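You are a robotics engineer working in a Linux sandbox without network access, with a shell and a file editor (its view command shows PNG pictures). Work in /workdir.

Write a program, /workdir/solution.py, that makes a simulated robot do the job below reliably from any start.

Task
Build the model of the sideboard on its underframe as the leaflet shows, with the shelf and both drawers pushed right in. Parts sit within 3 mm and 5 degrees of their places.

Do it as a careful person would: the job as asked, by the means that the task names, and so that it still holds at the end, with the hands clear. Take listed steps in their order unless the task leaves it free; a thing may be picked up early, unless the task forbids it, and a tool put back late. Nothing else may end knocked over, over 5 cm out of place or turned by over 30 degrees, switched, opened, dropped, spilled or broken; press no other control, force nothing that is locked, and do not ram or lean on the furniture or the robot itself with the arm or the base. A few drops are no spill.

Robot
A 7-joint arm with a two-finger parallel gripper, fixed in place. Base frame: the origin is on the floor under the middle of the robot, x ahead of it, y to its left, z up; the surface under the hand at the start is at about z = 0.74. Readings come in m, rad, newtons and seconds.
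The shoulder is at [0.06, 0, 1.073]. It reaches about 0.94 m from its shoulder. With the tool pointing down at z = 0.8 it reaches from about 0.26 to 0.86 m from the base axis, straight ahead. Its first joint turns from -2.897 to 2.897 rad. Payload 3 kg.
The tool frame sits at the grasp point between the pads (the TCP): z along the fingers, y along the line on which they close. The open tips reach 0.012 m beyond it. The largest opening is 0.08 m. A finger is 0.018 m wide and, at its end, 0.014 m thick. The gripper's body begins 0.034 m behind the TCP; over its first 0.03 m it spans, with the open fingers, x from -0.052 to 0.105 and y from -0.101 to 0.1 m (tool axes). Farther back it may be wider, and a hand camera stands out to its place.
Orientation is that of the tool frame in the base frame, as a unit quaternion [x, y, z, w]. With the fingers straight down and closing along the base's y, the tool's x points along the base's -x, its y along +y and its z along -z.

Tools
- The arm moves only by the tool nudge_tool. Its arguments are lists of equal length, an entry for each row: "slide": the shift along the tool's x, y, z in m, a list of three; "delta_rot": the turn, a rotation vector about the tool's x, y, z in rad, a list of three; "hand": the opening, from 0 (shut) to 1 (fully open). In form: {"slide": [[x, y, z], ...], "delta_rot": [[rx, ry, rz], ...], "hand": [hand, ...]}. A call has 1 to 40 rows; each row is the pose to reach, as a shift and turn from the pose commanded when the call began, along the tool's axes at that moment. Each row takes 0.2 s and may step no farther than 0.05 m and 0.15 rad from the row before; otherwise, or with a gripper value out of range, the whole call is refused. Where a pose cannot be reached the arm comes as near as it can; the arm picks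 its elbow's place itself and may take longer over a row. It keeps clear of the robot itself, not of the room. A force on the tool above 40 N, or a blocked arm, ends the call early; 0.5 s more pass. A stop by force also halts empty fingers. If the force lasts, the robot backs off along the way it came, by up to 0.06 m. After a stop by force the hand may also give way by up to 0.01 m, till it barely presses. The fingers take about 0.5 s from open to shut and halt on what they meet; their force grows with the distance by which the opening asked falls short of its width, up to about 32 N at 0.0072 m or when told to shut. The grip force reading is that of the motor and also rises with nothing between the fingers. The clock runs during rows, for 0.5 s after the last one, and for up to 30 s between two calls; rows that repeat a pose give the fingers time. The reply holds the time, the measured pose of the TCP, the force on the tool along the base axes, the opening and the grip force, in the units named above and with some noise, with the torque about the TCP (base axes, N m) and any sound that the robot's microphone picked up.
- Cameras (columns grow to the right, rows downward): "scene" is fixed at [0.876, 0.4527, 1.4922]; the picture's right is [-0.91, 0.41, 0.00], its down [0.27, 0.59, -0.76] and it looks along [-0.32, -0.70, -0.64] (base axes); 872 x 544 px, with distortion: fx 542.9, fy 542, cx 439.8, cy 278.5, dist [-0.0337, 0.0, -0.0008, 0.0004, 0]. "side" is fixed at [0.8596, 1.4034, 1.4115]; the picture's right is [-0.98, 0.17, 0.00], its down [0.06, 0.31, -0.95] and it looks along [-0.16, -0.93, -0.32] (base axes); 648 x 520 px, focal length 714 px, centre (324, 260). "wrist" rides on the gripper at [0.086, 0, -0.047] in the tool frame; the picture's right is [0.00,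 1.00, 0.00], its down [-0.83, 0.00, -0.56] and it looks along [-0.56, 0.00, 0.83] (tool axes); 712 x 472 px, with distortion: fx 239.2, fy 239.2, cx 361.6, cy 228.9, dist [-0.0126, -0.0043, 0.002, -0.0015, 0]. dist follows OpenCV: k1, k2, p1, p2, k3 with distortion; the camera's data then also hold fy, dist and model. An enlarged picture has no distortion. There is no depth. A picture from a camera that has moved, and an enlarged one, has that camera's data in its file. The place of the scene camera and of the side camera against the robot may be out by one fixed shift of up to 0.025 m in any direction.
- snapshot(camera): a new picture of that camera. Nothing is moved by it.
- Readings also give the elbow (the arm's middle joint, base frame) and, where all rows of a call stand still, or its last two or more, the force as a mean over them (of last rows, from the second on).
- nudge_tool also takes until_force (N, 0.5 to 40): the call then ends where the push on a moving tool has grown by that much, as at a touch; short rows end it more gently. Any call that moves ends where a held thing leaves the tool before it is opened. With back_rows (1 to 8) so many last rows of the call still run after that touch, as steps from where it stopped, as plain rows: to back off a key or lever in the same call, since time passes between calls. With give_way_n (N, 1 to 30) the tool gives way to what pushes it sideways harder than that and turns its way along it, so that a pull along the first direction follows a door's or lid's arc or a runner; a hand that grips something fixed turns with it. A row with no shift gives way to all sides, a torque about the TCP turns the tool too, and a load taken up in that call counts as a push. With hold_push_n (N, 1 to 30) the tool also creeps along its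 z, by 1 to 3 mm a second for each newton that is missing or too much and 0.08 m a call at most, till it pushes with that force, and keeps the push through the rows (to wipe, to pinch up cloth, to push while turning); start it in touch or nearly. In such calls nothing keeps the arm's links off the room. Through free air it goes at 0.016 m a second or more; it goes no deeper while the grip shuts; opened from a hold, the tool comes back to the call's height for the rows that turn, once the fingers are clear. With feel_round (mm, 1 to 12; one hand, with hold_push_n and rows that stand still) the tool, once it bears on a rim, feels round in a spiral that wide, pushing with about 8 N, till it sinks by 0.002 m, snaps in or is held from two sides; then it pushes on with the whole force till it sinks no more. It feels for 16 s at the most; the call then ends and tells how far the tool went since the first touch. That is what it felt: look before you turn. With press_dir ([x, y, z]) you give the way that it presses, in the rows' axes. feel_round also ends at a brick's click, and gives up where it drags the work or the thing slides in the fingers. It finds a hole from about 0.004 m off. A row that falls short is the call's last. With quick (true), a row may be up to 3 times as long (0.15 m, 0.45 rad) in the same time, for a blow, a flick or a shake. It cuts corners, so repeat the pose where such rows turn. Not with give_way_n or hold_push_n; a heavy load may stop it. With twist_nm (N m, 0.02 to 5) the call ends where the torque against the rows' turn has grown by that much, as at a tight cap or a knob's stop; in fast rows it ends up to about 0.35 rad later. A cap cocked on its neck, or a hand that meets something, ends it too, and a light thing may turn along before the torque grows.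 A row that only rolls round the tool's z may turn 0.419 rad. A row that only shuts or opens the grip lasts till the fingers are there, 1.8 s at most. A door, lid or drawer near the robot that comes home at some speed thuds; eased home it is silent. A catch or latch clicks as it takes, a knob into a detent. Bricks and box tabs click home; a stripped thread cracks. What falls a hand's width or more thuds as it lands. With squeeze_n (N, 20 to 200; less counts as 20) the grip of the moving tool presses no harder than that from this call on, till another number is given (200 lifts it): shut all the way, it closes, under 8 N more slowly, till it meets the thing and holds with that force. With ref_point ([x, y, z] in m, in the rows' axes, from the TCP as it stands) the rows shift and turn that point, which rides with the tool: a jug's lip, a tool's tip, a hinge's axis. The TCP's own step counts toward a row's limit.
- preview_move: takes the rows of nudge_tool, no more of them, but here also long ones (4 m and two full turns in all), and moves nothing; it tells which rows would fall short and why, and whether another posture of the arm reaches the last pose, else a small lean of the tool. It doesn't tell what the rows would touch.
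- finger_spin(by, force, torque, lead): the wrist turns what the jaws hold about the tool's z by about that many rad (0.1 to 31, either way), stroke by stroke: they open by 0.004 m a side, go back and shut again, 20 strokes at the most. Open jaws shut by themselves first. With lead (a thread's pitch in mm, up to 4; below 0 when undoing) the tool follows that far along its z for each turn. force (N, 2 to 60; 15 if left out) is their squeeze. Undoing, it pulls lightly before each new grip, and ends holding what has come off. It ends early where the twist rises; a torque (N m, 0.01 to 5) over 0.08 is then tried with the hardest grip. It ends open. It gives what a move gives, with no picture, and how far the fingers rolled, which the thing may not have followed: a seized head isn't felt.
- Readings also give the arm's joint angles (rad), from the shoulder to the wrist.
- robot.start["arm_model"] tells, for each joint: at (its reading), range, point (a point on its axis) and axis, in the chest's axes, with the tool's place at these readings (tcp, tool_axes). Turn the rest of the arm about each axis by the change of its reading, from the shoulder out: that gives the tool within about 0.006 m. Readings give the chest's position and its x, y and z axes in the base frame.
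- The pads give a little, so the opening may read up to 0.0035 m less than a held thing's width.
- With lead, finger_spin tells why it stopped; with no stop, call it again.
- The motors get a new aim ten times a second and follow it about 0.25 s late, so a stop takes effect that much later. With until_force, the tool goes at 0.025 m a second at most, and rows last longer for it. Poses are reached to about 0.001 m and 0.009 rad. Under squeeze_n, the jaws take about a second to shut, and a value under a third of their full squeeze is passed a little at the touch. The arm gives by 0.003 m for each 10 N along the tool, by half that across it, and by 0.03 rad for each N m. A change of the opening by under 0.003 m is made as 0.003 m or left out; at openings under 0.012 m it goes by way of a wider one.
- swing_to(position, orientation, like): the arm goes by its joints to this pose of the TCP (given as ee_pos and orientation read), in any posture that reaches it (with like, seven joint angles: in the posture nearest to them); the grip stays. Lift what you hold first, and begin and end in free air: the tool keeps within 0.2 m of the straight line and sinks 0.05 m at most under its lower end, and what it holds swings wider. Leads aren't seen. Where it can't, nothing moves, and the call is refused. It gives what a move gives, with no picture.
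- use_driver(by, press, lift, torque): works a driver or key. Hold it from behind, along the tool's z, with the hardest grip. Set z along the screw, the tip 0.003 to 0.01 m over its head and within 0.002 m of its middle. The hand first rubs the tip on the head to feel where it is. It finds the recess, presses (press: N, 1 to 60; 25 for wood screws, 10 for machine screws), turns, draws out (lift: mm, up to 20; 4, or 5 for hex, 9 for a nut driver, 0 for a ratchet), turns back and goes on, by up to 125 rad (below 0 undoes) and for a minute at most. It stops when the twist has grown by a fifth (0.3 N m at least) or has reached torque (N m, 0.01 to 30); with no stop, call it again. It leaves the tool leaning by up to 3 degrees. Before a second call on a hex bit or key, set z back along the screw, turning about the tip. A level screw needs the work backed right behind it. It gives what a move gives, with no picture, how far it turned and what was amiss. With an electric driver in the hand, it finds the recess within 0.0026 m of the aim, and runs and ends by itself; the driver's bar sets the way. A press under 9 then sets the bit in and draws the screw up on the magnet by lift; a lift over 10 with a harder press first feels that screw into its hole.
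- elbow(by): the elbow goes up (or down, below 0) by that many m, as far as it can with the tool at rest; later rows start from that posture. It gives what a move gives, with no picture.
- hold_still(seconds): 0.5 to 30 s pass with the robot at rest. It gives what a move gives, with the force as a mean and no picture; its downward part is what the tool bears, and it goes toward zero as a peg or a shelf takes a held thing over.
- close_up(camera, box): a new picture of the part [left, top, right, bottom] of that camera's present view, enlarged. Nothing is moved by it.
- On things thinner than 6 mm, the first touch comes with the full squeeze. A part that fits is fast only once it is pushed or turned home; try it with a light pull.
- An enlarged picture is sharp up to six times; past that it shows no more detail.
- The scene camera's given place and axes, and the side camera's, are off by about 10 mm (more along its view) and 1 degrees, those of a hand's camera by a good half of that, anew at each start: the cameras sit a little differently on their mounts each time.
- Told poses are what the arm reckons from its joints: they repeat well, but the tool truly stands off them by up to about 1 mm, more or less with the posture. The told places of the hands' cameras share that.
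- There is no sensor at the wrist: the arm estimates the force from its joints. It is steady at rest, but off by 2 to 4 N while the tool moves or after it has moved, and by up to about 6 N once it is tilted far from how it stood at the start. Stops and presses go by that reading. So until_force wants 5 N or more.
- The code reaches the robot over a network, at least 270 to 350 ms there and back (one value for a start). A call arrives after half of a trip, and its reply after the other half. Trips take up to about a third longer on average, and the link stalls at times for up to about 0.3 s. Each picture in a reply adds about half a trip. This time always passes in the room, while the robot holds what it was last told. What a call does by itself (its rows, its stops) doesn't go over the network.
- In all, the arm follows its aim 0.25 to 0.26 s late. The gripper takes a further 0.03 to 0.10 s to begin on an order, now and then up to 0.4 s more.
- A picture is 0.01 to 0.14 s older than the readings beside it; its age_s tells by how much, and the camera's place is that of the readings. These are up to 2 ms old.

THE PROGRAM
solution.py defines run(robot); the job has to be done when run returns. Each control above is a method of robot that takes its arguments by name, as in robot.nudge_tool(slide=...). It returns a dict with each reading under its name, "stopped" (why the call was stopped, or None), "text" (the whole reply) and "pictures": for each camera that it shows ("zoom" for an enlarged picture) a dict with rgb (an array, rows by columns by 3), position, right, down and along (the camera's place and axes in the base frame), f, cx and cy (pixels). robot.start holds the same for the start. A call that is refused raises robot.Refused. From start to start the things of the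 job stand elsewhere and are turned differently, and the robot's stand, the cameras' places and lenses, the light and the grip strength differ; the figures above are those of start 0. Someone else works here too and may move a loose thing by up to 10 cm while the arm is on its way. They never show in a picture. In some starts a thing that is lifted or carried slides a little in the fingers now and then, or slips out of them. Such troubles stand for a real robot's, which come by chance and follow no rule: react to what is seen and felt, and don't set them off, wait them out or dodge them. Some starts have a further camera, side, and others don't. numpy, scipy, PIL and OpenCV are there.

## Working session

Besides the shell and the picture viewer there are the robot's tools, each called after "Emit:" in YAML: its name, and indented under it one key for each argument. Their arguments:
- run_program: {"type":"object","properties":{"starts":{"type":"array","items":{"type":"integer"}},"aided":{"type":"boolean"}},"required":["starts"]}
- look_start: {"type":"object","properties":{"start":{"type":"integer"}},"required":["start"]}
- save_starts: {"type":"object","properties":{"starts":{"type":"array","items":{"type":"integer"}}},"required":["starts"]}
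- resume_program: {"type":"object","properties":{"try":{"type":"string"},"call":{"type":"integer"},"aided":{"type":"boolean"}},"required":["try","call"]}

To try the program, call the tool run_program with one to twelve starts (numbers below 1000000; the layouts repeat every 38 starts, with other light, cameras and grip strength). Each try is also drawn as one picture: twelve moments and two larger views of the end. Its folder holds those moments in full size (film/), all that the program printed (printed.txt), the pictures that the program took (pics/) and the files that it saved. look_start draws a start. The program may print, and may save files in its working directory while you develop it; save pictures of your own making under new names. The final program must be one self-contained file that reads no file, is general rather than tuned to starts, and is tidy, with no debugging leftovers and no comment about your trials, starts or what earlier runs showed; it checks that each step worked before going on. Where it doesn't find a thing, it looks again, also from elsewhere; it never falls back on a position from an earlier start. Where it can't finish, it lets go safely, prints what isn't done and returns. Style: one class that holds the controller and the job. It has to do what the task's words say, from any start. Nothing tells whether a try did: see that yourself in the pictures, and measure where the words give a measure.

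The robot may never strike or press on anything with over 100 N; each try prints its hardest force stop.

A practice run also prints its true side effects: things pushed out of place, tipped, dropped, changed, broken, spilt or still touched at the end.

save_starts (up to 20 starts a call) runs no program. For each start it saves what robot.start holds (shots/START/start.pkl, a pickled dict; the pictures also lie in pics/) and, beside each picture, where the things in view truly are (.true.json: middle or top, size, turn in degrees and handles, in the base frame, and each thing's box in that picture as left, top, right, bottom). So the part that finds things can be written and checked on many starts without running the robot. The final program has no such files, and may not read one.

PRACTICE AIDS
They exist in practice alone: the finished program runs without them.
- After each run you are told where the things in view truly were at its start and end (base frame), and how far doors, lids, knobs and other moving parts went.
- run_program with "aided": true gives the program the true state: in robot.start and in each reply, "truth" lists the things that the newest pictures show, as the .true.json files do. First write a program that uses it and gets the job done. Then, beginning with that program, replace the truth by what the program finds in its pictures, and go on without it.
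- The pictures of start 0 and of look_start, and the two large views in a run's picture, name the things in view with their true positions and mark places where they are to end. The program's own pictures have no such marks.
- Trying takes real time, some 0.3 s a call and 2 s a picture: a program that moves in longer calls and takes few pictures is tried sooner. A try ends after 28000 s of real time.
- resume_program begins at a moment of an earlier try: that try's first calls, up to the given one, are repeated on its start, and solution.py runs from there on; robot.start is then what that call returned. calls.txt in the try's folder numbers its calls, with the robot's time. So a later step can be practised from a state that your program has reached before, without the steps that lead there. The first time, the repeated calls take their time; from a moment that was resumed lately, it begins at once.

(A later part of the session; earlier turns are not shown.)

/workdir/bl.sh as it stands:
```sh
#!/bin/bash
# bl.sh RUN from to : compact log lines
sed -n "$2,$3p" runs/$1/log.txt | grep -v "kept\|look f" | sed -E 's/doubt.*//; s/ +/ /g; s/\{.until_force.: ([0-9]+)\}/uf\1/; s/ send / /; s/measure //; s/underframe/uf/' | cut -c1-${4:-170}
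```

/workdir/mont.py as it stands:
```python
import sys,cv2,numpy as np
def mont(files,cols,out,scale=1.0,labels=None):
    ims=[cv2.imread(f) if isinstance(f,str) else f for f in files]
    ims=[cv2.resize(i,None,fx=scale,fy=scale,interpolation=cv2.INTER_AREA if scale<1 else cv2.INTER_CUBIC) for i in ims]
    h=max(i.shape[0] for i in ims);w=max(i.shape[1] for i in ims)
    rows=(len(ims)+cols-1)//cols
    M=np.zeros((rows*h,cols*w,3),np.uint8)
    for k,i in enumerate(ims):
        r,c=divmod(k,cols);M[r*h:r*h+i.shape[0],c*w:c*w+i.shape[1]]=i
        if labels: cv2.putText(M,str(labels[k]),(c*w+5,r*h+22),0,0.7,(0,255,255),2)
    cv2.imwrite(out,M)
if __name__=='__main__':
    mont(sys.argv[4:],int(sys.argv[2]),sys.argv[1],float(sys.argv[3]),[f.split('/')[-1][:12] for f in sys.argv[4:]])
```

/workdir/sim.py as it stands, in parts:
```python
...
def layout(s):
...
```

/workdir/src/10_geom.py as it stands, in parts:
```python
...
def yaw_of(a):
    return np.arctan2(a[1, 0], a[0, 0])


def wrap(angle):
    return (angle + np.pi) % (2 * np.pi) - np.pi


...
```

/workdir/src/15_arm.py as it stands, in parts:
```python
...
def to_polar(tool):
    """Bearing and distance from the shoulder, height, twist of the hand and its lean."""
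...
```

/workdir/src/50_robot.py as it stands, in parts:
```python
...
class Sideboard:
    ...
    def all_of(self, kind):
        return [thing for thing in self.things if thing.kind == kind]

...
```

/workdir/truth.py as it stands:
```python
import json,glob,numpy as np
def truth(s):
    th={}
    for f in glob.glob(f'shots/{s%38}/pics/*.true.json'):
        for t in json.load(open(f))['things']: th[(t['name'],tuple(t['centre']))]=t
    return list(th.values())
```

View /tmp/m.png

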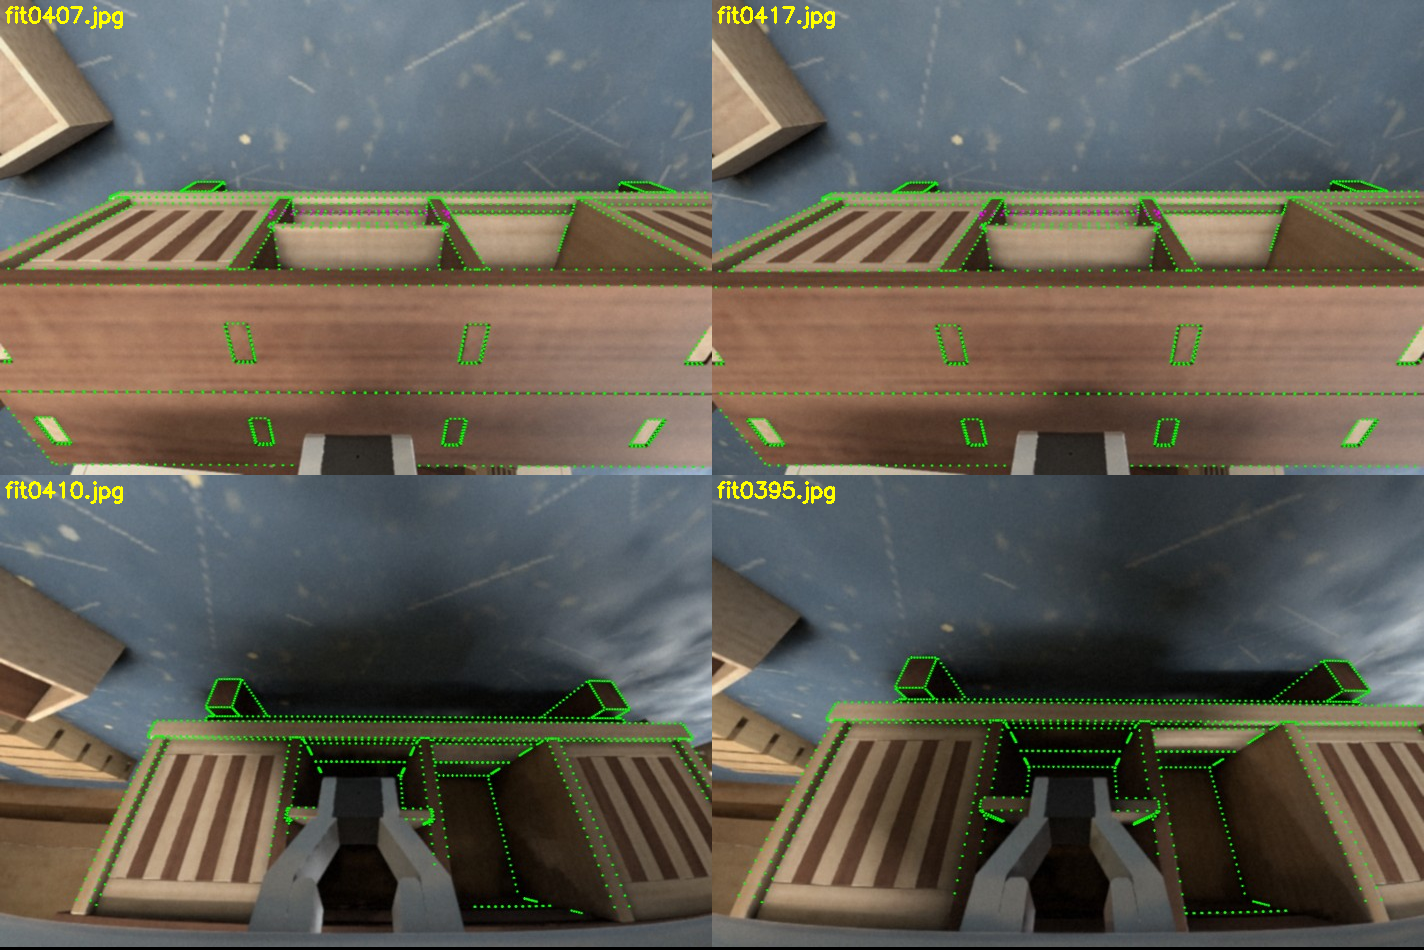

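```bash
cd /workdir && n=$(grep -n "STEP 14" runs/030_start7/log.txt | cut -d: -f1); ./bl.sh 030_start7 $n $((n+45)) 150 | grep -v "plan cost"; echo ...; n=$(grep -n "STEP 17" runs/030_start7/log.txt | cut -d: -f1); ./bl.sh 030_start7 $n 1100 190
```

```text
STEP 14 front top board
MOUNT top board effort 0.08 polar [ 0.62 0.34 0.76 0.96 -0. -0. ]
 306 t619 n17 err [-0.01 -0.53 -0.08 | 3.5 -2.5 -0.1] F[1.57, 0.63, -0.14] q-0.4,-0.1,0.4,2.4,0.1,0.8,-0.2 w52.3 
 locate uf sup 0.82 n1999 d [-0.95 -0.05 0.20 | 1.1 0.5 1.0]
 door sup 0.96 n71 d [-0.02 0.13 -0.46 | 0.5 1.2 -0.2] 
 door sup 0.94 n71 d [0.08 0.21 -0.06 | -0.5 -3.1 -0.8] 
NOTE panels 0.5/0.96 0.4/0.94
 swivel [-0.01 -0.12 -0.06 2.44 -0.01 0.83 -0.11] [-0.07 -0.12 0.01 2.44 0. 0.83 -0.12] [0.24 -0.55 -0.13 | -3.1 -2.4 2.0] 
 309 t625 n10 err [-0.67 -0.01 0.30 | -2.4 0.1 -0.9] F[0.5, 0.9, -0.3] q0.2,-0.1,0.2,2.8,0.0,0.4,-0.7 w52.3 
 swivel [ 0.62 -0.08 -0.23 2.78 -0.05 0.44 -0.67] [ 0.57 -0.08 -0.17 2.78 -0.04 0.44 -0.67] [-0.02 -0.04 0.17 | 0.5 1.1 -4.0] 
 311 t629 n7 err [0.06 0.87 0.08 | 0.2 0.3 -4.9] F[0.9, 1.7, 1.0] q0.7,0.0,-0.1,2.9,0.0,0.2,-1.0 w52.3 
 locate top board sup 0.91 n335 d [-0.70 -0.83 0.11 | -1.9 1.0 -1.5]
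 313 t632 n4 err [0.15 -0.22 0.15 | -0.8 -1.5 -3.3] F[0.9, 1.6, 0.6] q0.7,0.3,-0.0,2.8,0.2,0.0,-1.1 w52.3 
 314 t633 n4 uf9 err [0.35 0.08 -0.03 | -0.8 -1.5 -3.3] F[0.9, 0.4, 0.5] q0.7,0.3,-0.0,2.8,0.2,0.0,-1.1 w52.3 
 315 t635 n1 err [0.16 0.06 -0.12 | -0.6 -1.1 -2.5] F[0.81, 0.35, 0.53] q0.7,0.3,-0.0,2.8,0.2,0.0,-1.1 w44.1 
 316 t637 n6 err [-0.84 -0.24 -0.22 | -0.6 1.7 -2.5] F[0.7, 1.3, -3.1] q0.8,0.1,-0.1,2.9,0.1,0.2,-1.0 w44.1 
 hold sup 0.90 w1320 d(tool) [0.22 0.31 -0.37 | -0.1 -0.6 -3.7] 
 319 t646 n29 err [0.38 0.39 -0.37 | 0.9 -0.2 3.6] F[0.43, 2.47, -2.68] q0.2,-0.2,-0.3,2.7,-0.1,0.6,1.5 w44.1 [-0.38 -94.60 171.13 | -1.4 0.4 -3138.0]
 hold sup 0.91 w1335 d(tool) [-0.15 -0.03 0.13 | -0.1 -1.1 -1.0] 
 locate uf sup 0.87 n765 d [0.49 0.22 0.42 | 2.0 1.3 1.1]
 321 t648 n3 err [0.03 0.51 -0.45 | -1.6 1.6 3.4] F[-0.4, -0.5, -0.6] q0.2,-0.0,-0.3,2.5,-0.0,0.6,1.5 w44.1 [-0.50 -22.45 168.05 | 2.3 -2.6 -3138.1] 
 322 t650 n3 uf9 err [0.13 0.51 -0.35 | -0.1 0.2 -5.0] F[1.2, 0.6, 0.9] q0.2,0.0,-0.3,2.5,0.0,0.6,1.4 w44.1 [-0.51 -22.34 146.15 | -0.2 0.3 3136.6] 
 323 t651 n2 err [0.13 0.51 0.25 | -0.1 0.2 -3.6] F[1.4, 0.6, 0.8] q0.2,0.0,-0.3,2.5,0.0,0.6,1.4 w44.1 [-0.51 -22.34 146.25 | -0.2 0.3 3138.0] 
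 324 t653 n4 err [0.33 0.71 -0.15 | -0.1 0.2 -3.6] F[0.8, 0.1, 0.5] q0.2,0.1,-0.3,2.5,0.0,0.6,1.4 w44.1 [-0.69 -22.13 140.35 | -0.2 0.3 3138.0] 
 TAP top board rim 10.5 at 0.0 0.0 left -3.1
 325 t654 n3 uf8 err [0.13 0.41 0.05 | -0.1 0.2 -3.6] F[1.1, 0.5, 0.9] q0.2,0.1,-0.3,2.5,0.0,0.6,1.4 w44.1 [-0.40 -22.35 138.15 | -0.2 0.3 3138.0] 
 hold sup 0.83 w1008 d(tool) [0.16 0.12 -0.11 | -0.0 1.2 0.6] 
 LEFT 0.3
 327 t656 n1 err [0.13 0.41 0.05 | -0.1 0.2 -3.6] F[1.16, 0.73, 1.7] q0.2,0.1,-0.3,2.5,0.0,0.6,1.4 w51.9 
 328 t658 n6 err [0.23 -0.09 -0.45 | -0.1 0.2 -3.6] F[1.0, 0.0, -1.3] q0.2,-0.1,-0.3,2.5,-0.0,0.8,1.5 w51.9 
 locate uf sup 0.81 n733 d [0.04 -0.70 0.13 | -5.3 -3.0 0.5]
 top board sup 0.83 n310 d [0.17 -0.09 1.20 | 4.7 -1.4 -1.0] 
 SITS top board off 1.6 sup 0.83
CK 329 done 15 real 1148
...
STEP 17 upper drawer
MOUNT drawer effort 27.12 polar [-0.44 0.57 0.78 3.88 -0.09 0.1 ]
NOTE near effort 0.07 [-18.00 38.00 33.00 | 3141.6 -0.0 0.0] [-0.56 0.53 0.77 -0.71 -0. -0. ]
 plan cost 4.7
 430 t856 n15 err [0.09 -0.81 0.62 | -1.1 0.5 1.1] F[1.3, 1.5, -0.2] q-2.5,-1.0,1.9,2.2,1.2,1.0,-0.0 w14.8 
 locate drawer sup 0.87 n231 d [0.12 0.02 -0.02 | 0.2 -1.9 -1.9]
 432 t858 n4 err [0.47 0.38 -0.53 | -1.6 1.3 -5.5] F[0.6, 1.0, 0.3] q-2.5,-1.0,2.0,2.2,1.3,0.9,-0.1 w14.8 
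 433 t861 n8 uf9 err [-0.13 0.38 0.28 | -1.6 1.3 -2.7] F[1.2, 1.7, 0.7] q-2.6,-1.0,2.1,2.2,1.3,0.9,-0.1 w14.8 
 434 t862 n1 err [-0.10 0.40 0.12 | -1.3 1.0 5.1] F[0.79, 1.69, 0.51] q-2.6,-1.0,2.1,2.2,1.3,0.9,-0.1 w3.5 
 435 t864 n6 err [0.20 -0.30 -0.18 | -1.3 1.0 5.1] F[0.1, 1.8, -1.2] q-2.5,-1.0,1.9,2.2,1.2,1.0,-0.1 w3.5 
 hold sup 0.84 w1607 d(tool) [-0.30 0.26 -0.09 | -4.0 0.2 1.4] 
 437 t867 n5 err [-0.16 0.16 -0.24 | -1.1 0.9 4.2] F[2.2, 1.1, -0.6] q-2.5,-1.0,1.9,2.2,1.2,1.0,-0.1 w3.5 
 plan cost 5.1
 438 t871 n8 err [-0.35 0.42 0.62 | -2.1 -0.9 -3.3] F[2.8, 0.8, -1.0] q-2.0,-0.9,1.4,2.6,1.1,1.1,-0.1 w3.5 
 swivel [-1.88 -0.47 1.34 2.63 0.7 0.76 0.19] [-1.88 -0.49 1.34 2.62 0.71 0.78 0.18] [0.47 -0.40 -0.87 | 1.0 -0.4 2.9] 
 swivel [-1.59 -0.25 1.02 2.66 0.36 0.65 0.43] [-1.54 -0.24 0.97 2.66 0.32 0.64 0.46] [0.17 0.15 -0.20 | 4.4 -0.8 1.2] 
 swivel [-1.17 -0.17 0.58 2.67 0.15 0.62 0.59] [-1.18 -0.17 0.59 2.67 0.15 0.62 0.58] [0.56 -0.16 0.30 | -4.0 -2.0 0.0] 
 swivel [-0.78 -0.15 0.18 2.67 0.04 0.61 0.67] [-0.83 -0.15 0.22 2.67 0.05 0.61 0.66] [0.12 -0.07 -0.30 | 0.0 0.0 1.6] 
 444 t888 n31 err [0.44 0.50 -0.23 | 1.5 -4.5 1.3] F[1.7, 1.7, -1.1] q0.1,0.4,0.4,2.3,-0.4,0.5,-0.9 w3.5 
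 hold sup 0.77 w1589 d(tool) [-0.05 0.11 -0.10 | -0.6 0.3 -1.7] 
 446 t890 n3 err [-0.25 0.12 0.44 | 1.1 -3.9 3.1] F[1.1, 1.4, -1.8] q0.2,0.5,0.3,2.3,-0.4,0.4,-0.9 w3.5 
 447 t892 n6 uf7 err [-0.15 0.22 0.34 | 1.1 -3.9 3.1] F[2.1, 0.7, -0.3] q0.2,0.5,0.3,2.2,-0.4,0.4,-0.9 w3.5 
 448 t893 n1 err [-0.05 0.22 0.34 | -3.7 2.9 3.1] F[1.66, 0.79, -0.29] q0.2,0.5,0.3,2.2,-0.4,0.4,-0.9 w14.4 
 449 t895 n6 err [-0.35 -0.08 0.14 | -3.7 2.9 3.1] F[1.8, 0.8, -1.9] q0.1,0.4,0.4,2.3,-0.3,0.5,-1.0 w14.4 
MOUNT drawer effort 0.01 polar [ 0.57 0.46 0.78 -0.43 -0.16 -0.35]
 plan cost 3.2
 swivel [ 0.45 0.34 0.08 2.29 -0.06 0.51 -1.13] [ 0.43 0.34 0.1 2.29 -0.07 0.51 -1.12] [-0.26 0.11 -0.09 | -3.8 -1.8 -0.9] 
 451 t901 n10 err [-0.41 -0.16 -0.12 | 0.5 -4.0 2.4] F[1.3, 2.0, -0.5] q0.7,0.1,-0.2,2.6,-0.4,0.2,0.2 w79.6 
 swivel [ 1.15 0.17 -0.57 2.6 -0.12 0.17 0.02] [ 1.13 0.17 -0.56 2.61 -0.14 0.17 0.03] [0.57 0.26 0.10 | -0.8 1.8 -3.1] 
 453 t905 n8 err [0.81 0.13 -0.06 | 2.1 -3.2 -1.8] F[1.6, 1.6, 0.1] q1.5,0.3,-0.9,2.7,-0.3,-0.1,0.8 w79.6 
 locate drawer sup 0.94 n240 d [0.74 1.63 -0.17 | 1.3 -0.7 -0.0]
 455 t908 n4 err [-0.06 -0.35 0.03 | 2.7 -1.8 -1.8] F[0.9, 0.9, -0.6] q1.3,0.5,-0.7,2.7,-0.3,-0.3,0.8 w79.6 
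 456 t910 n7 uf9 err [0.24 0.15 0.15 | 2.3 -1.8 0.1] F[0.5, 2.1, 0.4] q1.2,0.5,-0.6,2.7,-0.3,-0.3,0.9 w79.6 
 457 t912 n1 err [0.08 0.11 0.11 | 1.7 -1.4 0.1] F[0.5, 2.05, 0.38] q1.2,0.5,-0.6,2.7,-0.3,-0.3,0.9 w69.4 
 458 t914 n6 err [-0.12 0.31 0.01 | 1.9 0.6 -1.8] F[0.9, 1.4, -1.6] q1.3,0.4,-0.7,2.7,-0.3,-0.2,0.8 w69.4 
 hold sup 0.76 w608 d(tool) [-0.30 0.21 -1.09 | -0.1 -0.2 -0.6] 
 plan cost 24.5
 high cost 26.9
 swivel [ 1.35 0.38 -0.87 2.64 -0.88 -0.17 1.33] [ 1.36 0.39 -0.87 2.65 -0.83 -0.18 1.28] [0.03 0.11 0.41 | -3.1 -1.8 0.3] 
 461 t920 n2 err [-0.59 -0.47 0.49 | 1.6 0.5 -1.5] F[1.4, 0.9, -2.3] q1.4,-0.0,-1.0,2.7,-0.9,0.2,1.2 w69.4 
 swivel [ 0.98 -0.01 -0.5 2.68 -0.9 0.16 1.21] [ 1.43 -0.02 -0.96 2.68 -0.93 0.17 1.23] [-0.53 -0.03 0.04 | -2.7 -1.9 -0.6] 
 463 t928 n18 err [-0.73 -0.26 1.00 | -0.9 5.4 -4.4] F[0.1, 1.9, -0.6] q0.2,-0.1,-0.7,3.0,-1.1,-0.2,0.5 w69.4 [39.40 -111.69 92.70 | -5.4 -0.5 -4.3] 
 hold sup 0.76 w652 d(tool) [0.12 0.13 -0.14 | 0.7 -0.0 -0.4] 
 locate uf sup 0.75 n723 d [-0.54 0.15 0.40 | 6.2 3.2 4.7]
 465 t931 n5 err [-0.86 0.20 -0.58 | -4.2 1.1 -2.7] F[0.5, 1.7, -1.2] q0.2,0.0,-0.7,2.9,-1.3,-0.2,0.7 w69.4 [38.99 -92.64 91.96 | -1.4 -4.1 -2.7] 
 hold sup 0.80 w686 d(tool) [0.11 0.08 -0.08 | 0.9 0.2 -0.7] 
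 locate uf sup 0.74 n793 d [0.10 0.29 -0.51 | 2.4 -1.6 -2.4]
 467 t933 n2 err [-0.64 0.05 0.29 | 2.3 -2.3 1.1] F[0.5, 2.2, -1.7] q0.2,0.0,-0.7,2.9,-1.3,-0.3,0.7 w69.4 [38.80 -88.31 92.97 | 2.4 2.1 1.1] 
 468 t935 n5 err [-0.63 0.28 -0.60 | 2.3 -2.3 1.1] F[1.3, 1.7, -1.2] q0.2,0.1,-0.7,2.8,-1.3,-0.3,0.8 w69.4 [38.57 -81.28 92.09 | 2.4 2.1 1.1] 
 hold sup 0.77 w632 d(tool) [0.11 0.07 -0.14 | -1.4 0.4 0.2] 
 uf+ sup 0.76 n879 d [0.02 0.01 0.08 | -0.0 -0.7 -0.5] 
 SLIDE at 0.0 0.0 shove -0.0 held 0.3
 way 20.0
 470 t940 n16 uf10 err [-0.41 -0.04 -0.77 | 4.0 -1.8 -0.6] F[-0.5, 1.8, -0.5] q0.3,0.3,-0.7,2.5,-1.7,-0.4,1.4 w69.4 [38.90 -24.19 91.91 | 2.0 3.9 -0.6] 
 471 t941 n1 err [-0.51 -0.04 -0.77 | 4.0 -1.8 -0.6] F[-0.64, 1.81, -0.35] q0.3,0.3,-0.7,2.5,-1.7,-0.4,1.4 w80.0 
 472 t943 n4 err [-0.29 -0.31 -0.31 | -2.2 -2.0 0.2] F[1.9, 0.3, -0.6] q0.4,0.2,-0.9,2.5,-2.1,-0.3,1.7 w80.0 
 plan cost 12.4
 473 t944 n2 err [-0.23 0.36 0.15 | -1.7 -3.5 0.2] F[1.4, 0.3, -2.1] q0.5,0.1,-1.0,2.5,-2.2,-0.4,1.8 w0.0 
 swivel [ 0.64 0.17 -1.1 2.5 -2.14 -0.38 1.75] [ 0.63 0.16 -1.09 2.5 -2.13 -0.38 1.74] [0.60 0.23 -0.05 | 1.4 -0.9 -0.7] 
 475 t947 n4 err [0.25 -0.50 0.56 | -2.5 -2.9 0.5] F[0.5, 0.5, 0.1] q0.5,0.3,-1.0,2.5,-2.1,-0.4,1.7 w0.0 
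 locate uf sup 0.72 n1348 d [-0.38 -0.85 2.37 | -3.2 1.3 -0.8]
 477 t949 n2 err [0.56 0.53 0.02 | 4.7 -2.0 -1.6] F[-0.3, 1.0, -1.3] q0.5,0.3,-1.0,2.5,-2.1,-0.5,1.7 w0.0 
 478 t952 n10 uf12 err [0.48 0.52 0.03 | 4.7 -2.0 -1.6] F[-0.6, 1.3, -0.9] q0.5,0.4,-1.0,2.4,-2.1,-0.5,1.8 w0.0 
 uf+ sup 0.74 n1225 d [-0.40 -3.00 -0.89 | -19.3 -0.4 6.8] 
 480 t954 n4 uf12 err [0.48 0.22 0.26 | 4.7 -2.0 -1.6] F[-1.1, 1.5, -1.2] q0.5,0.4,-1.0,2.4,-2.1,-0.5,1.8 w0.0 
 uf+ sup 0.75 n1296 d [0.15 0.24 -1.79 | 1.6 -1.8 -0.7] 
 482 t957 n4 uf12 err [-0.13 0.49 -0.60 | 4.7 -2.0 -1.6] F[-0.4, 1.5, 0.2] q0.5,0.4,-1.0,2.4,-2.1,-0.5,1.8 w0.0 
 484 t959 n4 err [0.36 0.50 -0.03 | 4.7 -2.0 -1.6] F[1.6, 2.6, 0.3] q0.5,0.4,-1.0,2.4,-2.1,-0.5,1.8 w0.0 
 485 t960 n3 err [0.53 0.56 -0.44 | 4.7 -2.0 -1.6] F[2.6, 1.8, -0.7] q0.5,0.4,-1.0,2.5,-2.1,-0.5,1.7 w0.0 
 plan cost 3503.9
 high cost 6142.3
 swivel [ 0.63 0.38 -1.09 2.47 -2.02 -0.5 1.7 ] [ 0.61 0.38 -1.06 2.47 -2.01 -0.5 1.68] [-0.27 0.59 0.62 | -3.3 0.3 0.1] 
 swivel [ 0.33 0.29 -0.74 2.41 -2.29 -0.4 1.94] [ 0.36 0.29 -0.78 2.42 -2.27 -0.41 1.93] [0.03 0.21 -0.63 | 0.3 -0.0 2.0] 
 488 t966 n9 err [-74.95 -4.43 -19.53 | 9.9 -249.5 5.6] F[0.3, 2.3, 0.5] q0.8,0.3,-1.2,2.4,-2.4,-0.6,2.1 w0.0 MISS
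 {'out of reach, approached as far as the arm can': 'row 4 (row 4: joint 6, 7 at its end (1 is at the shoulder); short by 0.024 m and 0.07 rad)'}
 plan cost 3648.5
 high cost 6654.7
 489 t968 n8 err [-75.25 -4.43 -16.33 | 16.1 -257.3 5.6] F[0.6, 2.0, 0.6] q0.8,0.3,-1.2,2.4,-2.4,-0.6,2.1 w0.0 MISS
 {'out of reach, approached as far as the arm can': 'row 1 (row 1: joint 6, 7 at its end (1 is at the shoulder); short by 0.006 m and 0.0 rad)'}
 plan cost 3664.8
 high cost 6583.9
 490 t971 n8 err [-76.65 -4.43 -12.53 | 8.2 -261.7 7.6] F[1.0, 0.9, -0.1] q0.8,0.3,-1.2,2.4,-2.4,-0.6,2.1 w0.0 MISS
 {'out of reach, approached as far as the arm can': 'row 3 (row 3: joint 6, 7 at its end (1 is at the shoulder); short by 0.029 m and 0.105 rad)'}
 plan cost 3707.1
 high cost 6557.0
 491 t974 n8 err [-75.45 -4.33 -11.73 | 8.2 -261.7 5.6] F[0.7, 1.1, 0.4] q0.8,0.3,-1.2,2.4,-2.4,-0.6,2.1 w0.0 MISS
 {'out of reach, approached as far as the arm can': 'row 3 (row 3: joint 6, 7 at its end (1 is at the shoulder); short by 0.028 m and 0.105 rad)'}
 plan cost 3754.4
 high cost 6576.6
 492 t976 n8 err [-75.45 -4.63 -10.53 | 8.2 -261.7 5.6] F[0.3, 1.1, 0.1] q0.8,0.3,-1.2,2.4,-2.4,-0.6,2.1 w0.0 MISS
 {'out of reach, approached as far as the arm can': 'row 3 (row 3: joint 6, 7 at its end (1 is at the shoulder); short by 0.028 m and 0.105 rad)'}
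 plan cost 12797.2
 high cost 12797.2
 swivel [ 0.95 0.42 -1.42 2.4 -2.18 -0.66 1.9 ] [ 0.83 0.29 -1.25 2.36 -2.39 -0.57 2.09] [0.00 0.00 0.00 | 0.0 0.0 0.0] 
 swivel [ 0.95 0.42 -1.42 2.4 -2.18 -0.66 1.9 ] [ 0.83 0.29 -1.25 2.36 -2.39 -0.57 2.09] [0.00 0.00 0.00 | 0.0 0.0 0.0] 
 swivel [ 0.95 0.42 -1.42 2.4 -2.18 -0.66 1.9 ] [ 0.83 0.29 -1.25 2.36 -2.39 -0.57 2.09] [0.00 0.00 0.00 | 0.0 0.0 0.0] 
 swivel [ 0.95 0.42 -1.42 2.4 -2.18 -0.66 1.9 ] [ 0.83 0.29 -1.25 2.36 -2.39 -0.57 2.09] [0.00 0.00 0.00 | 0.0 0.0 0.0] 
 swivel [ 0.95 0.42 -1.42 2.4 -2.18 -0.66 1.9 ] [ 0.83 0.29 -1.25 2.36 -2.39 -0.57 2.09] [0.00 0.00 0.00 | 0.0 0.0 0.0] 
 swivel [ 0.95 0.42 -1.42 2.4 -2.18 -0.66 1.9 ] [ 0.83 0.29 -1.25 2.36 -2.39 -0.57 2.09] [0.00 0.00 0.00 | 0.0 0.0 0.0] 
 swivel [ 0.95 0.42 -1.42 2.4 -2.18 -0.66 1.9 ] [ 0.83 0.29 -1.25 2.36 -2.39 -0.57 2.09] [0.00 0.00 0.00 | 0.0 0.0 0.0] 
 swivel [ 0.95 0.42 -1.42 2.4 -2.18 -0.66 1.9 ] [ 0.83 0.29 -1.25 2.36 -2.39 -0.57 2.09] [0.00 0.00 0.00 | 0.0 0.0 0.0] 
 swivel [ 0.95 0.42 -1.42 2.4 -2.18 -0.66 1.9 ] [ 0.83 0.29 -1.25 2.36 -2.39 -0.57 2.09] [0.00 0.00 0.00 | 0.0 0.0 0.0] 
 swivel [ 0.95 0.42 -1.42 2.4 -2.18 -0.66 1.9 ] [ 0.83 0.29 -1.25 2.36 -2.39 -0.57 2.09] [0.00 0.00 0.00 | 0.0 0.0 0.0] 
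 swivel [ 0.95 0.42 -1.42 2.4 -2.18 -0.66 1.9 ] [ 0.83 0.29 -1.25 2.36 -2.39 -0.57 2.09] [0.00 0.00 0.00 | 0.0 0.0 0.0] 
 swivel [ 0.95 0.42 -1.42 2.4 -2.18 -0.66 1.9 ] [ 0.83 0.29 -1.25 2.36 -2.39 -0.57 2.09] [0.00 0.00 0.00 | 0.0 0.0 0.0] 
 swivel [ 0.95 0.42 -1.42 2.4 -2.18 -0.66 1.9 ] [ 0.83 0.29 -1.25 2.36 -2.39 -0.57 2.09] [0.00 0.00 0.00 | 0.0 0.0 0.0] 
 swivel [ 0.95 0.42 -1.42 2.4 -2.18 -0.66 1.9 ] [ 0.83 0.29 -1.25 2.36 -2.39 -0.57 2.09] [0.00 0.00 0.00 | 0.0 0.0 0.0] 
 swivel [ 0.95 0.42 -1.42 2.4 -2.18 -0.66 1.9 ] [ 0.83 0.29 -1.25 2.36 -2.39 -0.57 2.09] [0.00 0.00 0.00 | 0.0 0.0 0.0] 
 swivel [ 0.95 0.42 -1.42 2.4 -2.18 -0.66 1.9 ] [ 0.83 0.29 -1.25 2.36 -2.39 -0.57 2.09] [0.00 0.00 0.00 | 0.0 0.0 0.0] 
 swivel [ 0.95 0.42 -1.42 2.4 -2.18 -0.66 1.9 ] [ 0.83 0.29 -1.25 2.36 -2.39 -0.57 2.09] [0.00 0.00 0.00 | 0.0 0.0 0.0] 
 swivel [ 0.95 0.42 -1.42 2.4 -2.18 -0.66 1.9 ] [ 0.83 0.29 -1.25 2.36 -2.39 -0.57 2.09] [0.00 0.00 0.00 | 0.0 0.0 0.0] 
 swivel [ 0.95 0.42 -1.42 2.4 -2.18 -0.66 1.9 ] [ 0.83 0.29 -1.25 2.36 -2.39 -0.57 2.09] [0.00 0.00 0.00 | 0.0 0.0 0.0] 
 swivel [ 0.95 0.42 -1.42 2.4 -2.18 -0.66 1.9 ] [ 0.83 0.29 -1.25 2.36 -2.39 -0.57 2.09] [0.00 0.00 0.00 | 0.0 0.0 0.0] 
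 swivel [ 0.95 0.42 -1.42 2.4 -2.18 -0.66 1.9 ] [ 0.83 0.29 -1.25 2.36 -2.39 -0.57 2.09] [0.00 0.00 0.00 | 0.0 0.0 0.0] 
 swivel [ 0.95 0.42 -1.42 2.4 -2.18 -0.66 1.9 ] [ 0.83 0.29 -1.25 2.36 -2.39 -0.57 2.09] [0.00 0.00 0.00 | 0.0 0.0 0.0] 
 swivel [ 0.95 0.42 -1.42 2.4 -2.18 -0.66 1.9 ] [ 0.83 0.29 -1.25 2.36 -2.39 -0.57 2.09] [0.00 0.00 0.00 | 0.0 0.0 0.0] 
 swivel [ 0.95 0.42 -1.42 2.4 -2.18 -0.66 1.9 ] [ 0.83 0.29 -1.25 2.36 -2.39 -0.57 2.09] [0.00 0.00 0.00 | 0.0 0.0 0.0] 
 swivel [ 0.95 0.42 -1.42 2.4 -2.18 -0.66 1.9 ] [ 0.83 0.29 -1.25 2.36 -2.39 -0.57 2.09] [0.00 0.00 0.00 | 0.0 0.0 0.0] 
 swivel [ 0.95 0.42 -1.42 2.4 -2.18 -0.66 1.9 ] [ 0.83 0.29 -1.25 2.36 -2.39 -0.57 2.09] [0.00 0.00 0.00 | 0.0 0.0 0.0] 
 swivel [ 0.95 0.42 -1.42 2.4 -2.18 -0.66 1.9 ] [ 0.83 0.29 -1.25 2.36 -2.39 -0.57 2.09] [0.00 0.00 0.00 | 0.0 0.0 0.0] 
 swivel [ 0.95 0.42 -1.42 2.4 -2.18 -0.66 1.9 ] [ 0.83 0.29 -1.25 2.36 -2.39 -0.57 2.09] [0.00 0.00 0.00 | 0.0 0.0 0.0] 
 swivel [ 0.95 0.42 -1.42 2.4 -2.18 -0.66 1.9 ] [ 0.83 0.29 -1.25 2.36 -2.39 -0.57 2.09] [0.00 0.00 0.00 | 0.0 0.0 0.0] 
 swivel [ 0.95 0.42 -1.42 2.4 -2.18 -0.66 1.9 ] [ 0.83 0.29 -1.25 2.36 -2.39 -0.57 2.09] [0.00 0.00 0.00 | 0.0 0.0 0.0] 
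 swivel [ 0.95 0.42 -1.42 2.4 -2.18 -0.66 1.9 ] [ 0.83 0.29 -1.25 2.36 -2.39 -0.57 2.09] [0.00 0.00 0.00 | 0.0 0.0 0.0] 
 swivel [ 0.95 0.42 -1.42 2.4 -2.18 -0.66 1.9 ] [ 0.83 0.29 -1.25 2.36 -2.39 -0.57 2.09] [0.00 0.00 0.00 | 0.0 0.0 0.0] 
 swivel [ 0.95 0.42 -1.42 2.4 -2.18 -0.66 1.9 ] [ 0.83 0.29 -1.25 2.36 -2.39 -0.57 2.09] [0.00 0.00 0.00 | 0.0 0.0 0.0] 
 swivel [ 0.95 0.42 -1.42 2.4 -2.18 -0.66 1.9 ] [ 0.83 0.29 -1.25 2.36 -2.39 -0.57 2.09] [0.00 0.00 0.00 | 0.0 0.0 0.0] 
 swivel [ 0.95 0.42 -1.42 2.4 -2.18 -0.66 1.9 ] [ 0.83 0.29 -1.25 2.36 -2.39 -0.57 2.09] [0.00 0.00 0.00 | 0.0 0.0 0.0] 
 swivel [ 0.95 0.42 -1.42 2.4 -2.18 -0.66 1.9 ] [ 0.83 0.29 -1.25 2.36 -2.39 -0.57 2.09] [0.00 0.00 0.00 | 0.0 0.0 0.0] 
 swivel [ 0.95 0.42 -1.42 2.4 -2.18 -0.66 1.9 ] [ 0.83 0.29 -1.25 2.36 -2.39 -0.57 2.09] [0.00 0.00 0.00 | 0.0 0.0 0.0] 
 swivel [ 0.95 0.42 -1.42 2.4 -2.18 -0.66 1.9 ] [ 0.83 0.29 -1.25 2.36 -2.39 -0.57 2.09] [0.00 0.00 0.00 | 0.0 0.0 0.0] 
 swivel [ 0.95 0.42 -1.42 2.4 -2.18 -0.66 1.9 ] [ 0.83 0.29 -1.25 2.36 -2.39 -0.57 2.09] [0.00 0.00 0.00 | 0.0 0.0 0.0] 
 swivel [ 0.95 0.42 -1.42 2.4 -2.18 -0.66 1.9 ] [ 0.83 0.29 -1.25 2.36 -2.39 -0.57 2.09] [0.00 0.00 0.00 | 0.0 0.0 0.0] 
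END real 1831
```

View /workdir/runs/030_start7/film.png

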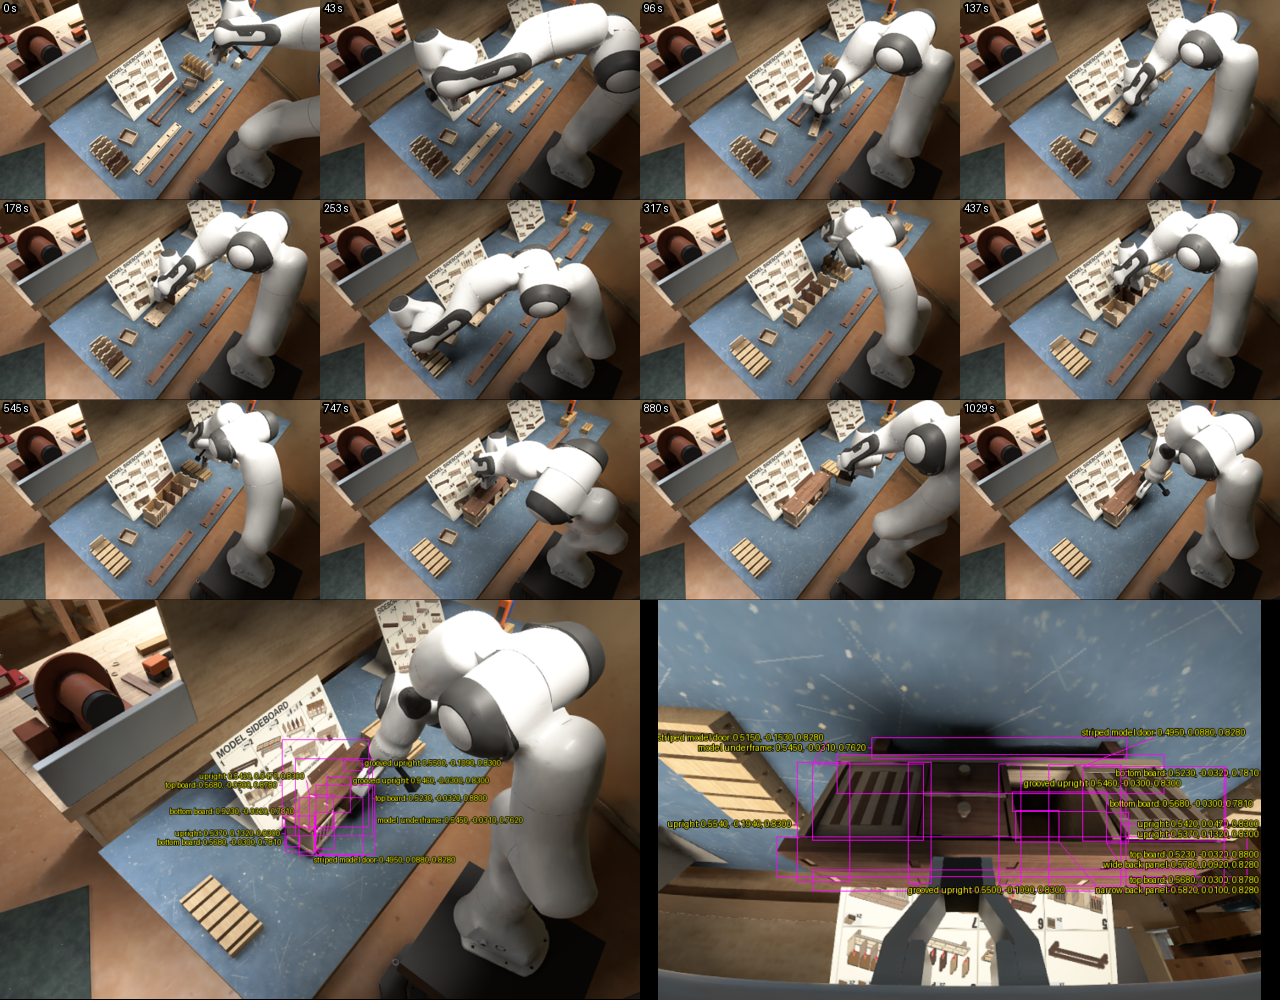

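```bash
cd /workdir && n=$(grep -n "STEP 13" runs/030_start33/log.txt | cut -d: -f1); ./bl.sh 030_start33 $n $((n+75)) 210 | cut -c1-210; python3 - <<'E'
exec(open('dev.py').read())
exec(open('sim.py').read().split('class Refused')[0])
for s in range(38):
    j=layout(s)
    if j is None: print(s,None); continue
    print(s,'model r %.2f'%to_polar(j.model.pose)[1],'top',[('%.3f'%to_polar(t.pose)[1], '%.2f'%wrap(2*(yaw_of(t.pose)-to_polar(t.pose)[0]-np.pi/2))) for t in j.all_of('top board')],'bot',['%.3f'%to_polar(t.pose)[1] for t in j.all_of('bottom board')])
E
```

```text
STEP 13 back top board
MOUNT top board effort 0.11 polar [0.38 0.24 0.75 1.23 0. 0. ]
 plan cost 0.1
 361 t761 n17 err [0.01 -0.02 0.13 | -2.3 1.7 0.2] F[0.11, 1.39, 0.58] q-0.3,-0.0,-0.1,2.3,-0.0,0.8,-0.2 w14.0 
 locate uf sup 0.83 n1909 d [-1.01 -0.18 0.10 | 1.7 4.2 0.9]
 wide panel sup 0.90 n71 d [0.31 -0.21 -0.27 | -1.4 -1.8 -0.8] 
 narrow panel sup 0.67 n94 d [0.07 -0.59 0.35 | -2.8 -2.2 0.4] 
 narrow panel sup 0.97 n72 d [0.12 -0.01 -0.22 | 0.6 -0.4 2.5] 
 wide panel sup 0.94 n71 d [0.12 0.16 -0.35 | 0.2 1.2 0.7] 
NOTE panels 0.5/0.90 0.7/0.67 0.3/0.97 0.5/0.94
 plan cost 101.6
 high cost 107.8
 363 t767 n10 err [0.04 -0.55 0.24 | -5.7 -1.5 0.1] F[1.0, 0.7, 0.1] q-0.1,-0.1,0.1,2.6,0.0,0.6,-0.9 w52.2 
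 swivel [ 0.35 -0.08 -0.28 2.6 -0.04 0.61 -0.87] [ 0.34 -0.07 -0.28 2.6 -0.05 0.61 -0.86] [0.17 -0.27 0.03 | 4.3 3.6 1.6] 
 365 t770 n2 err [-0.74 0.02 0.04 | -4.0 1.3 3.0] F[0.4, 1.4, 1.3] q0.4,-0.1,-0.2,2.7,-0.0,0.5,-1.0 w52.2 
 swivel [ 0.82 -0.08 -0.66 2.67 -0.1 0.54 -0.99] [ 0.77 -0.08 -0.61 2.67 -0.1 0.55 -0.99] [-0.16 0.49 -0.02 | -1.6 1.0 0.1] 
 swivel [ 1.17 -0.13 -1.03 2.66 -0.21 0.56 -0.91] [ 1.15 -0.12 -1.01 2.66 -0.2 0.56 -0.92] [0.28 -0.10 0.40 | 0.5 2.8 0.0] 
 swivel [ 1.33 -0.17 -1.2 2.66 -0.31 0.57 -0.84] [ 1.28 -0.15 -1.14 2.66 -0.27 0.56 -0.87] [-0.13 -0.06 -0.00 | -0.0 -0.0 1.2] 
 swivel [ 1.49 -0.29 -1.39 2.64 -0.51 0.62 -0.69] [ 1.46 -0.26 -1.36 2.65 -0.47 0.61 -0.73] [0.13 0.38 -0.30 | 0.0 0.0 -1.2] 
 swivel [ 1.57 -0.47 -1.49 2.62 -0.76 0.72 -0.53] [ 1.56 -0.43 -1.48 2.62 -0.71 0.7 -0.55] [-0.06 0.13 0.10 | 0.0 0.0 0.0] 
 swivel [ 1.61 -0.67 -1.53 2.59 -0.96 0.86 -0.39] [ 1.6 -0.62 -1.52 2.6 -0.92 0.83 -0.41] [-0.35 0.23 0.30 | 0.0 0.0 0.0] 
 swivel [ 1.62 -0.81 -1.53 2.58 -1.08 0.98 -0.32] [ 1.62 -0.75 -1.53 2.58 -1.03 0.93 -0.34] [0.09 -0.35 -0.10 | -0.5 -2.8 1.2] 
 swivel [ 1.65 -1.15 -1.52 2.55 -1.28 1.25 -0.21] [ 1.65 -1.13 -1.52 2.55 -1.27 1.24 -0.21] [0.25 -0.19 -0.40 | -1.2 1.6 1.6] 
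 374 t787 n10 err [8.71 1.52 11.40 | 0.9 -5.6 -7.7] F[0.6, 1.0, 0.4] q1.3,-0.3,-1.2,3.0,-0.9,0.3,-0.6 w52.2 MISS
 {'out of reach, approached as far as the arm can': "row 7 (row 7: the arm would meet the robot's body; short by 0.01 m and 0.0 rad)"}
 plan cost 135.2
 high cost 167.2
NOTE swivel refused [ 1.46 -0.48 -1.44 2.98 -1.17 0.52 -0.46]
NOTE swivel refused [ 1.46 -0.48 -1.44 2.98 -1.17 0.52 -0.46]
NOTE swivel refused [ 1.46 -0.48 -1.44 2.98 -1.17 0.52 -0.46]
 swivel [ 0.97 -0.2 -0.79 3.06 -0.57 0.26 -0.85] [ 1.22 -0.25 -1.1 3.03 -0.8 0.32 -0.69] [0.51 -0.18 0.10 | -2.8 -0.0 1.4] 
 swivel [ 0.91 -0.19 -0.7 3.06 -0.5 0.25 -0.9 ] [ 1.22 -0.25 -1.11 3.03 -0.8 0.32 -0.69] [-0.30 -0.01 -0.10 | 0.0 0.0 0.0] 
 377 t792 n2 err [5.71 0.62 6.90 | 0.9 -2.8 -9.1] F[-0.9, 1.1, 0.6] q1.3,-0.2,-1.2,3.0,-0.9,0.3,-0.7 w52.2 
 {'out of reach, approached as far as the arm can': "row 1 (row 1: the arm would meet the robot's body; short by 0.009 m and 0.0 rad)"}
 locate top board sup 0.88 n309 d [-0.43 -0.50 0.36 | 0.4 -0.8 0.8]
 379 t794 n5 err [39.20 13.40 60.48 | 1.7 -2.4 -9.8] F[-1.0, 1.1, 0.5] q1.3,-0.3,-1.2,3.0,-0.9,0.3,-0.7 w52.2 MISS
 {'out of reach, approached as far as the arm can': "row 1 (row 1: the arm would meet the robot's body; short by 0.017 m and 0.0 rad)"}
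 380 t795 n23 uf9 err [39.20 13.40 76.54 | 1.7 -2.4 -9.8] F[-1.0, 1.1, 0.5] q1.3,-0.3,-1.2,3.0,-0.9,0.3,-0.7 w52.2 MISS
 {'out of reach, approached as far as the arm can': "row 1 (row 1: the arm would meet the robot's body; short by 0.004 m and 0.0 rad)"}
 381 t797 n4 err [-0.20 -0.60 0.10 | 0.0 0.0 0.0] F[-0.1, 2.4, -0.5] q1.1,-0.6,-1.0,3.0,-0.9,0.7,-0.6 w52.2 
MOUNT top board effort 0.11 polar [0.38 0.24 0.75 1.23 0. 0. ]
 plan cost 32.4
 high cost 22.1
 382 t800 n6 err [0.91 0.59 0.59 | 4.9 3.8 4.5] F[2.6, -0.1, 0.6] q1.0,-0.9,-0.8,2.7,-0.7,1.2,-0.7 w52.2 
 swivel [ 0.68 -0.71 -0.56 2.75 -0.41 1.06 -0.89] [ 0.67 -0.7 -0.56 2.74 -0.39 1.06 -0.91] [-0.15 -0.40 -0.35 | -3.3 -2.6 -5.8] 
 384 t806 n15 err [-1.26 -1.10 0.39 | -0.4 1.5 -6.7] F[0.6, 0.8, 0.9] q0.4,-0.0,-0.8,2.3,-0.0,0.8,-0.2 w52.2 
 locate uf sup 0.82 n1920 d [0.11 0.39 -0.29 | 0.3 -0.3 -0.3]
 wide panel sup 0.94 n71 d [0.30 -0.25 -0.38 | -1.4 -1.2 -0.7] 
 narrow panel sup 0.64 n115 d [-0.06 -0.66 0.39 | -2.7 -1.1 1.0] 
 narrow panel sup 0.97 n72 d [0.12 -0.09 -0.34 | 0.9 0.0 2.8] 
 wide panel sup 0.96 n71 d [0.23 0.29 -0.26 | 0.2 -0.1 0.2] 
NOTE panels 0.6/0.94 0.8/0.64 0.5/0.97 0.5/0.96
 plan cost 104.9
 high cost 106.0
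 swivel [-0.01 -0.02 -0.33 2.32 -0.01 0.84 -0.24] [ 0.1 -0.03 -0.43 2.32 -0.01 0.84 -0.23] [0.22 0.09 0.07 | 0.3 0.7 1.3] 
 swivel [-0.33 -0.02 -0.01 2.32 -0. 0.84 -0.25] [ 0.1 -0.03 -0.44 2.32 -0.01 0.84 -0.23] [-0.01 -0.10 -0.10 | 0.0 0.0 0.0] 
 388 t815 n6 err [-0.06 0.89 0.10 | 1.6 0.6 3.5] F[0.9, -0.1, 2.0] q0.2,0.0,-0.3,2.5,0.0,0.6,-0.6 w52.2 
 swivel [-0.22 0.02 0.09 2.49 -0. 0.63 -0.57] [ 0.19 0.02 -0.33 2.49 0.01 0.64 -0.58] [-0.24 0.55 0.08 | -2.8 -0.5 2.1] 
 swivel [ 0.62 0.02 -0.75 2.49 0.03 0.64 -0.6 ] [ 0.19 0.02 -0.33 2.49 0.01 0.64 -0.58] [0.13 -0.27 -0.00 | 0.0 0.0 0.0] 
 391 t822 n8 err [-0.05 0.14 -0.24 | 1.6 0.3 3.8] F[1.5, -0.4, -0.6] q0.4,-0.0,-0.1,2.7,0.0,0.4,-1.2 w52.2 
 swivel [ 0.84 -0.01 -0.57 2.73 -0.01 0.42 -1.22] [ 0.4 -0.01 -0.13 2.73 0. 0.42 -1.23] [-0.10 0.31 -0.17 | -0.2 -0.8 -0.4] 
 swivel [-0.02 -0.01 0.3 2.73 0.01 0.42 -1.24] [ 0.4 -0.01 -0.13 2.73 0. 0.42 -1.23] [0.00 0.00 0.00 | 0.0 0.0 0.0] 
 394 t827 n2 err [-0.08 0.72 -0.33 | 1.5 -5.3 2.0] F[0.6, -0.1, 0.4] q0.4,-0.1,-0.1,2.9,-0.0,0.4,-1.2 w52.2 
 swivel [ 0.8 -0.15 -0.53 2.89 -0.2 0.39 -1.09] [ 0.76 -0.15 -0.49 2.89 -0.18 0.38 -1.1 ] [-0.49 -0.06 0.03 | -0.2 -3.6 1.8] 
 swivel [ 1.12 -0.19 -0.89 2.89 -0.38 0.4 -0.96] [ 1.14 -0.2 -0.93 2.88 -0.41 0.41 -0.94] [0.20 -0.01 -0.30 | -1.4 1.4 -2.8] 
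 swivel [ 1.32 -0.26 -1.14 2.87 -0.57 0.44 -0.84] [ 1.26 -0.24 -1.07 2.88 -0.51 0.43 -0.87] [-0.20 0.00 -0.10 | 1.4 1.4 -0.0] 
 swivel [ 1.48 -0.39 -1.35 2.84 -0.81 0.53 -0.66] [ 1.46 -0.36 -1.32 2.85 -0.76 0.51 -0.69] [-0.09 0.30 -0.00 | -1.4 -1.4 0.0] 
 swivel [ 1.58 -0.61 -1.49 2.81 -1.07 0.71 -0.5 ] [ 1.57 -0.57 -1.47 2.81 -1.03 0.67 -0.52] [-0.20 -0.10 0.10 | 0.0 -0.0 2.8] 
 swivel [ 1.61 -0.92 -1.55 2.78 -1.29 0.98 -0.37] [ 1.61 -0.86 -1.54 2.79 -1.25 0.92 -0.39] [-0.01 -0.30 0.10 | 1.4 -1.4 -2.8] 
 401 t839 n6 err [5.16 1.19 10.27 | -2.7 1.8 -12.7] F[2.1, 1.0, 1.1] q1.3,-0.3,-1.2,3.0,-0.9,0.3,-0.6 w52.2 
 {'out of reach, approached as far as the arm can': "row 3 (row 3: the arm would meet the robot's body; short by 0.006 m and 0.0 rad)"}
 locate top board sup 0.87 n309 d [0.09 -0.08 0.08 | -0.2 -0.1 -0.6]
0 model r 0.49 top [('0.303', '0.78'), ('0.424', '-1.72')] bot ['0.489', '0.396']
1 model r 0.49 top [('0.343', '-1.22'), ('0.315', '0.98')] bot ['0.417', '0.429']
2 model r 0.59 top [('0.350', '1.02'), ('0.392', '-1.42')] bot ['0.480', '0.420']
3 model r 0.51 top [('0.417', '-1.65'), ('0.310', '0.82')] bot ['0.484', '0.410']
4 model r 0.61 top [('0.358', '0.80'), ('0.455', '-1.49')] bot ['0.500', '0.444']
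5 model r 0.56 top [('0.342', '1.52'), ('0.328', '-1.01')] bot ['0.393', '0.461']
6 model r 0.61 top [('0.347', '-0.73'), ('0.443', '1.58')] bot ['0.447', '0.526']
7 model r 0.49 top [('0.339', '1.50'), ('0.345', '-1.21')] bot ['0.415', '0.434']
8 model r 0.54 top [('0.332', '-1.45'), ('0.320', '1.24')] bot ['0.391', '0.435']
9 model r 0.53 top [('0.401', '-1.50'), ('0.362', '1.21')] bot ['0.453', '0.400']
10 model r 0.49 top [('0.282', '1.33'), ('0.360', '-1.72')] bot ['0.342', '0.399']
11 model r 0.55 top [('0.495', '-1.81'), ('0.282', '0.24')] bot ['0.382', '0.517']
12 model r 0.57 top [('0.360', '1.50'), ('0.393', '-1.70')] bot ['0.481', '0.407']
13 model r 0.62 top [('0.387', '1.06'), ('0.389', '-1.15')] bot ['0.499', '0.446']
14 model r 0.57 top [('0.391', '1.31'), ('0.409', '-1.22')] bot ['0.486', '0.463']
15 model r 0.62 top [('0.384', '-1.34'), ('0.411', '1.15')] bot ['0.476', '0.483']
16 model r 0.55 top [('0.355', '1.15'), ('0.337', '-1.24')] bot ['0.422', '0.463']
17 model r 0.62 top [('0.419', '0.74'), ('0.450', '-1.27')] bot ['0.510', '0.505']
18 model r 0.53 top [('0.334', '-1.30'), ('0.327', '1.23')] bot ['0.452', '0.363']
19 model r 0.54 top [('0.430', '1.32'), ('0.369', '-0.59')] bot ['0.450', '0.515']
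20 model r 0.58 top [('0.372', '1.06'), ('0.398', '-1.25')] bot ['0.468', '0.455']
21 model r 0.56 top [('0.338', '0.59'), ('0.452', '-1.50')] bot ['0.517', '0.437']
22 model r 0.55 top [('0.387', '1.57'), ('0.290', '-0.55')] bot ['0.382', '0.504']Traceback (most recent call last):
  File "<stdin>", line 4, in <module>
  File "<string>", line 8, in layout
  File "<string>", line 35, in ck_of
IndexError: list index out of range
```

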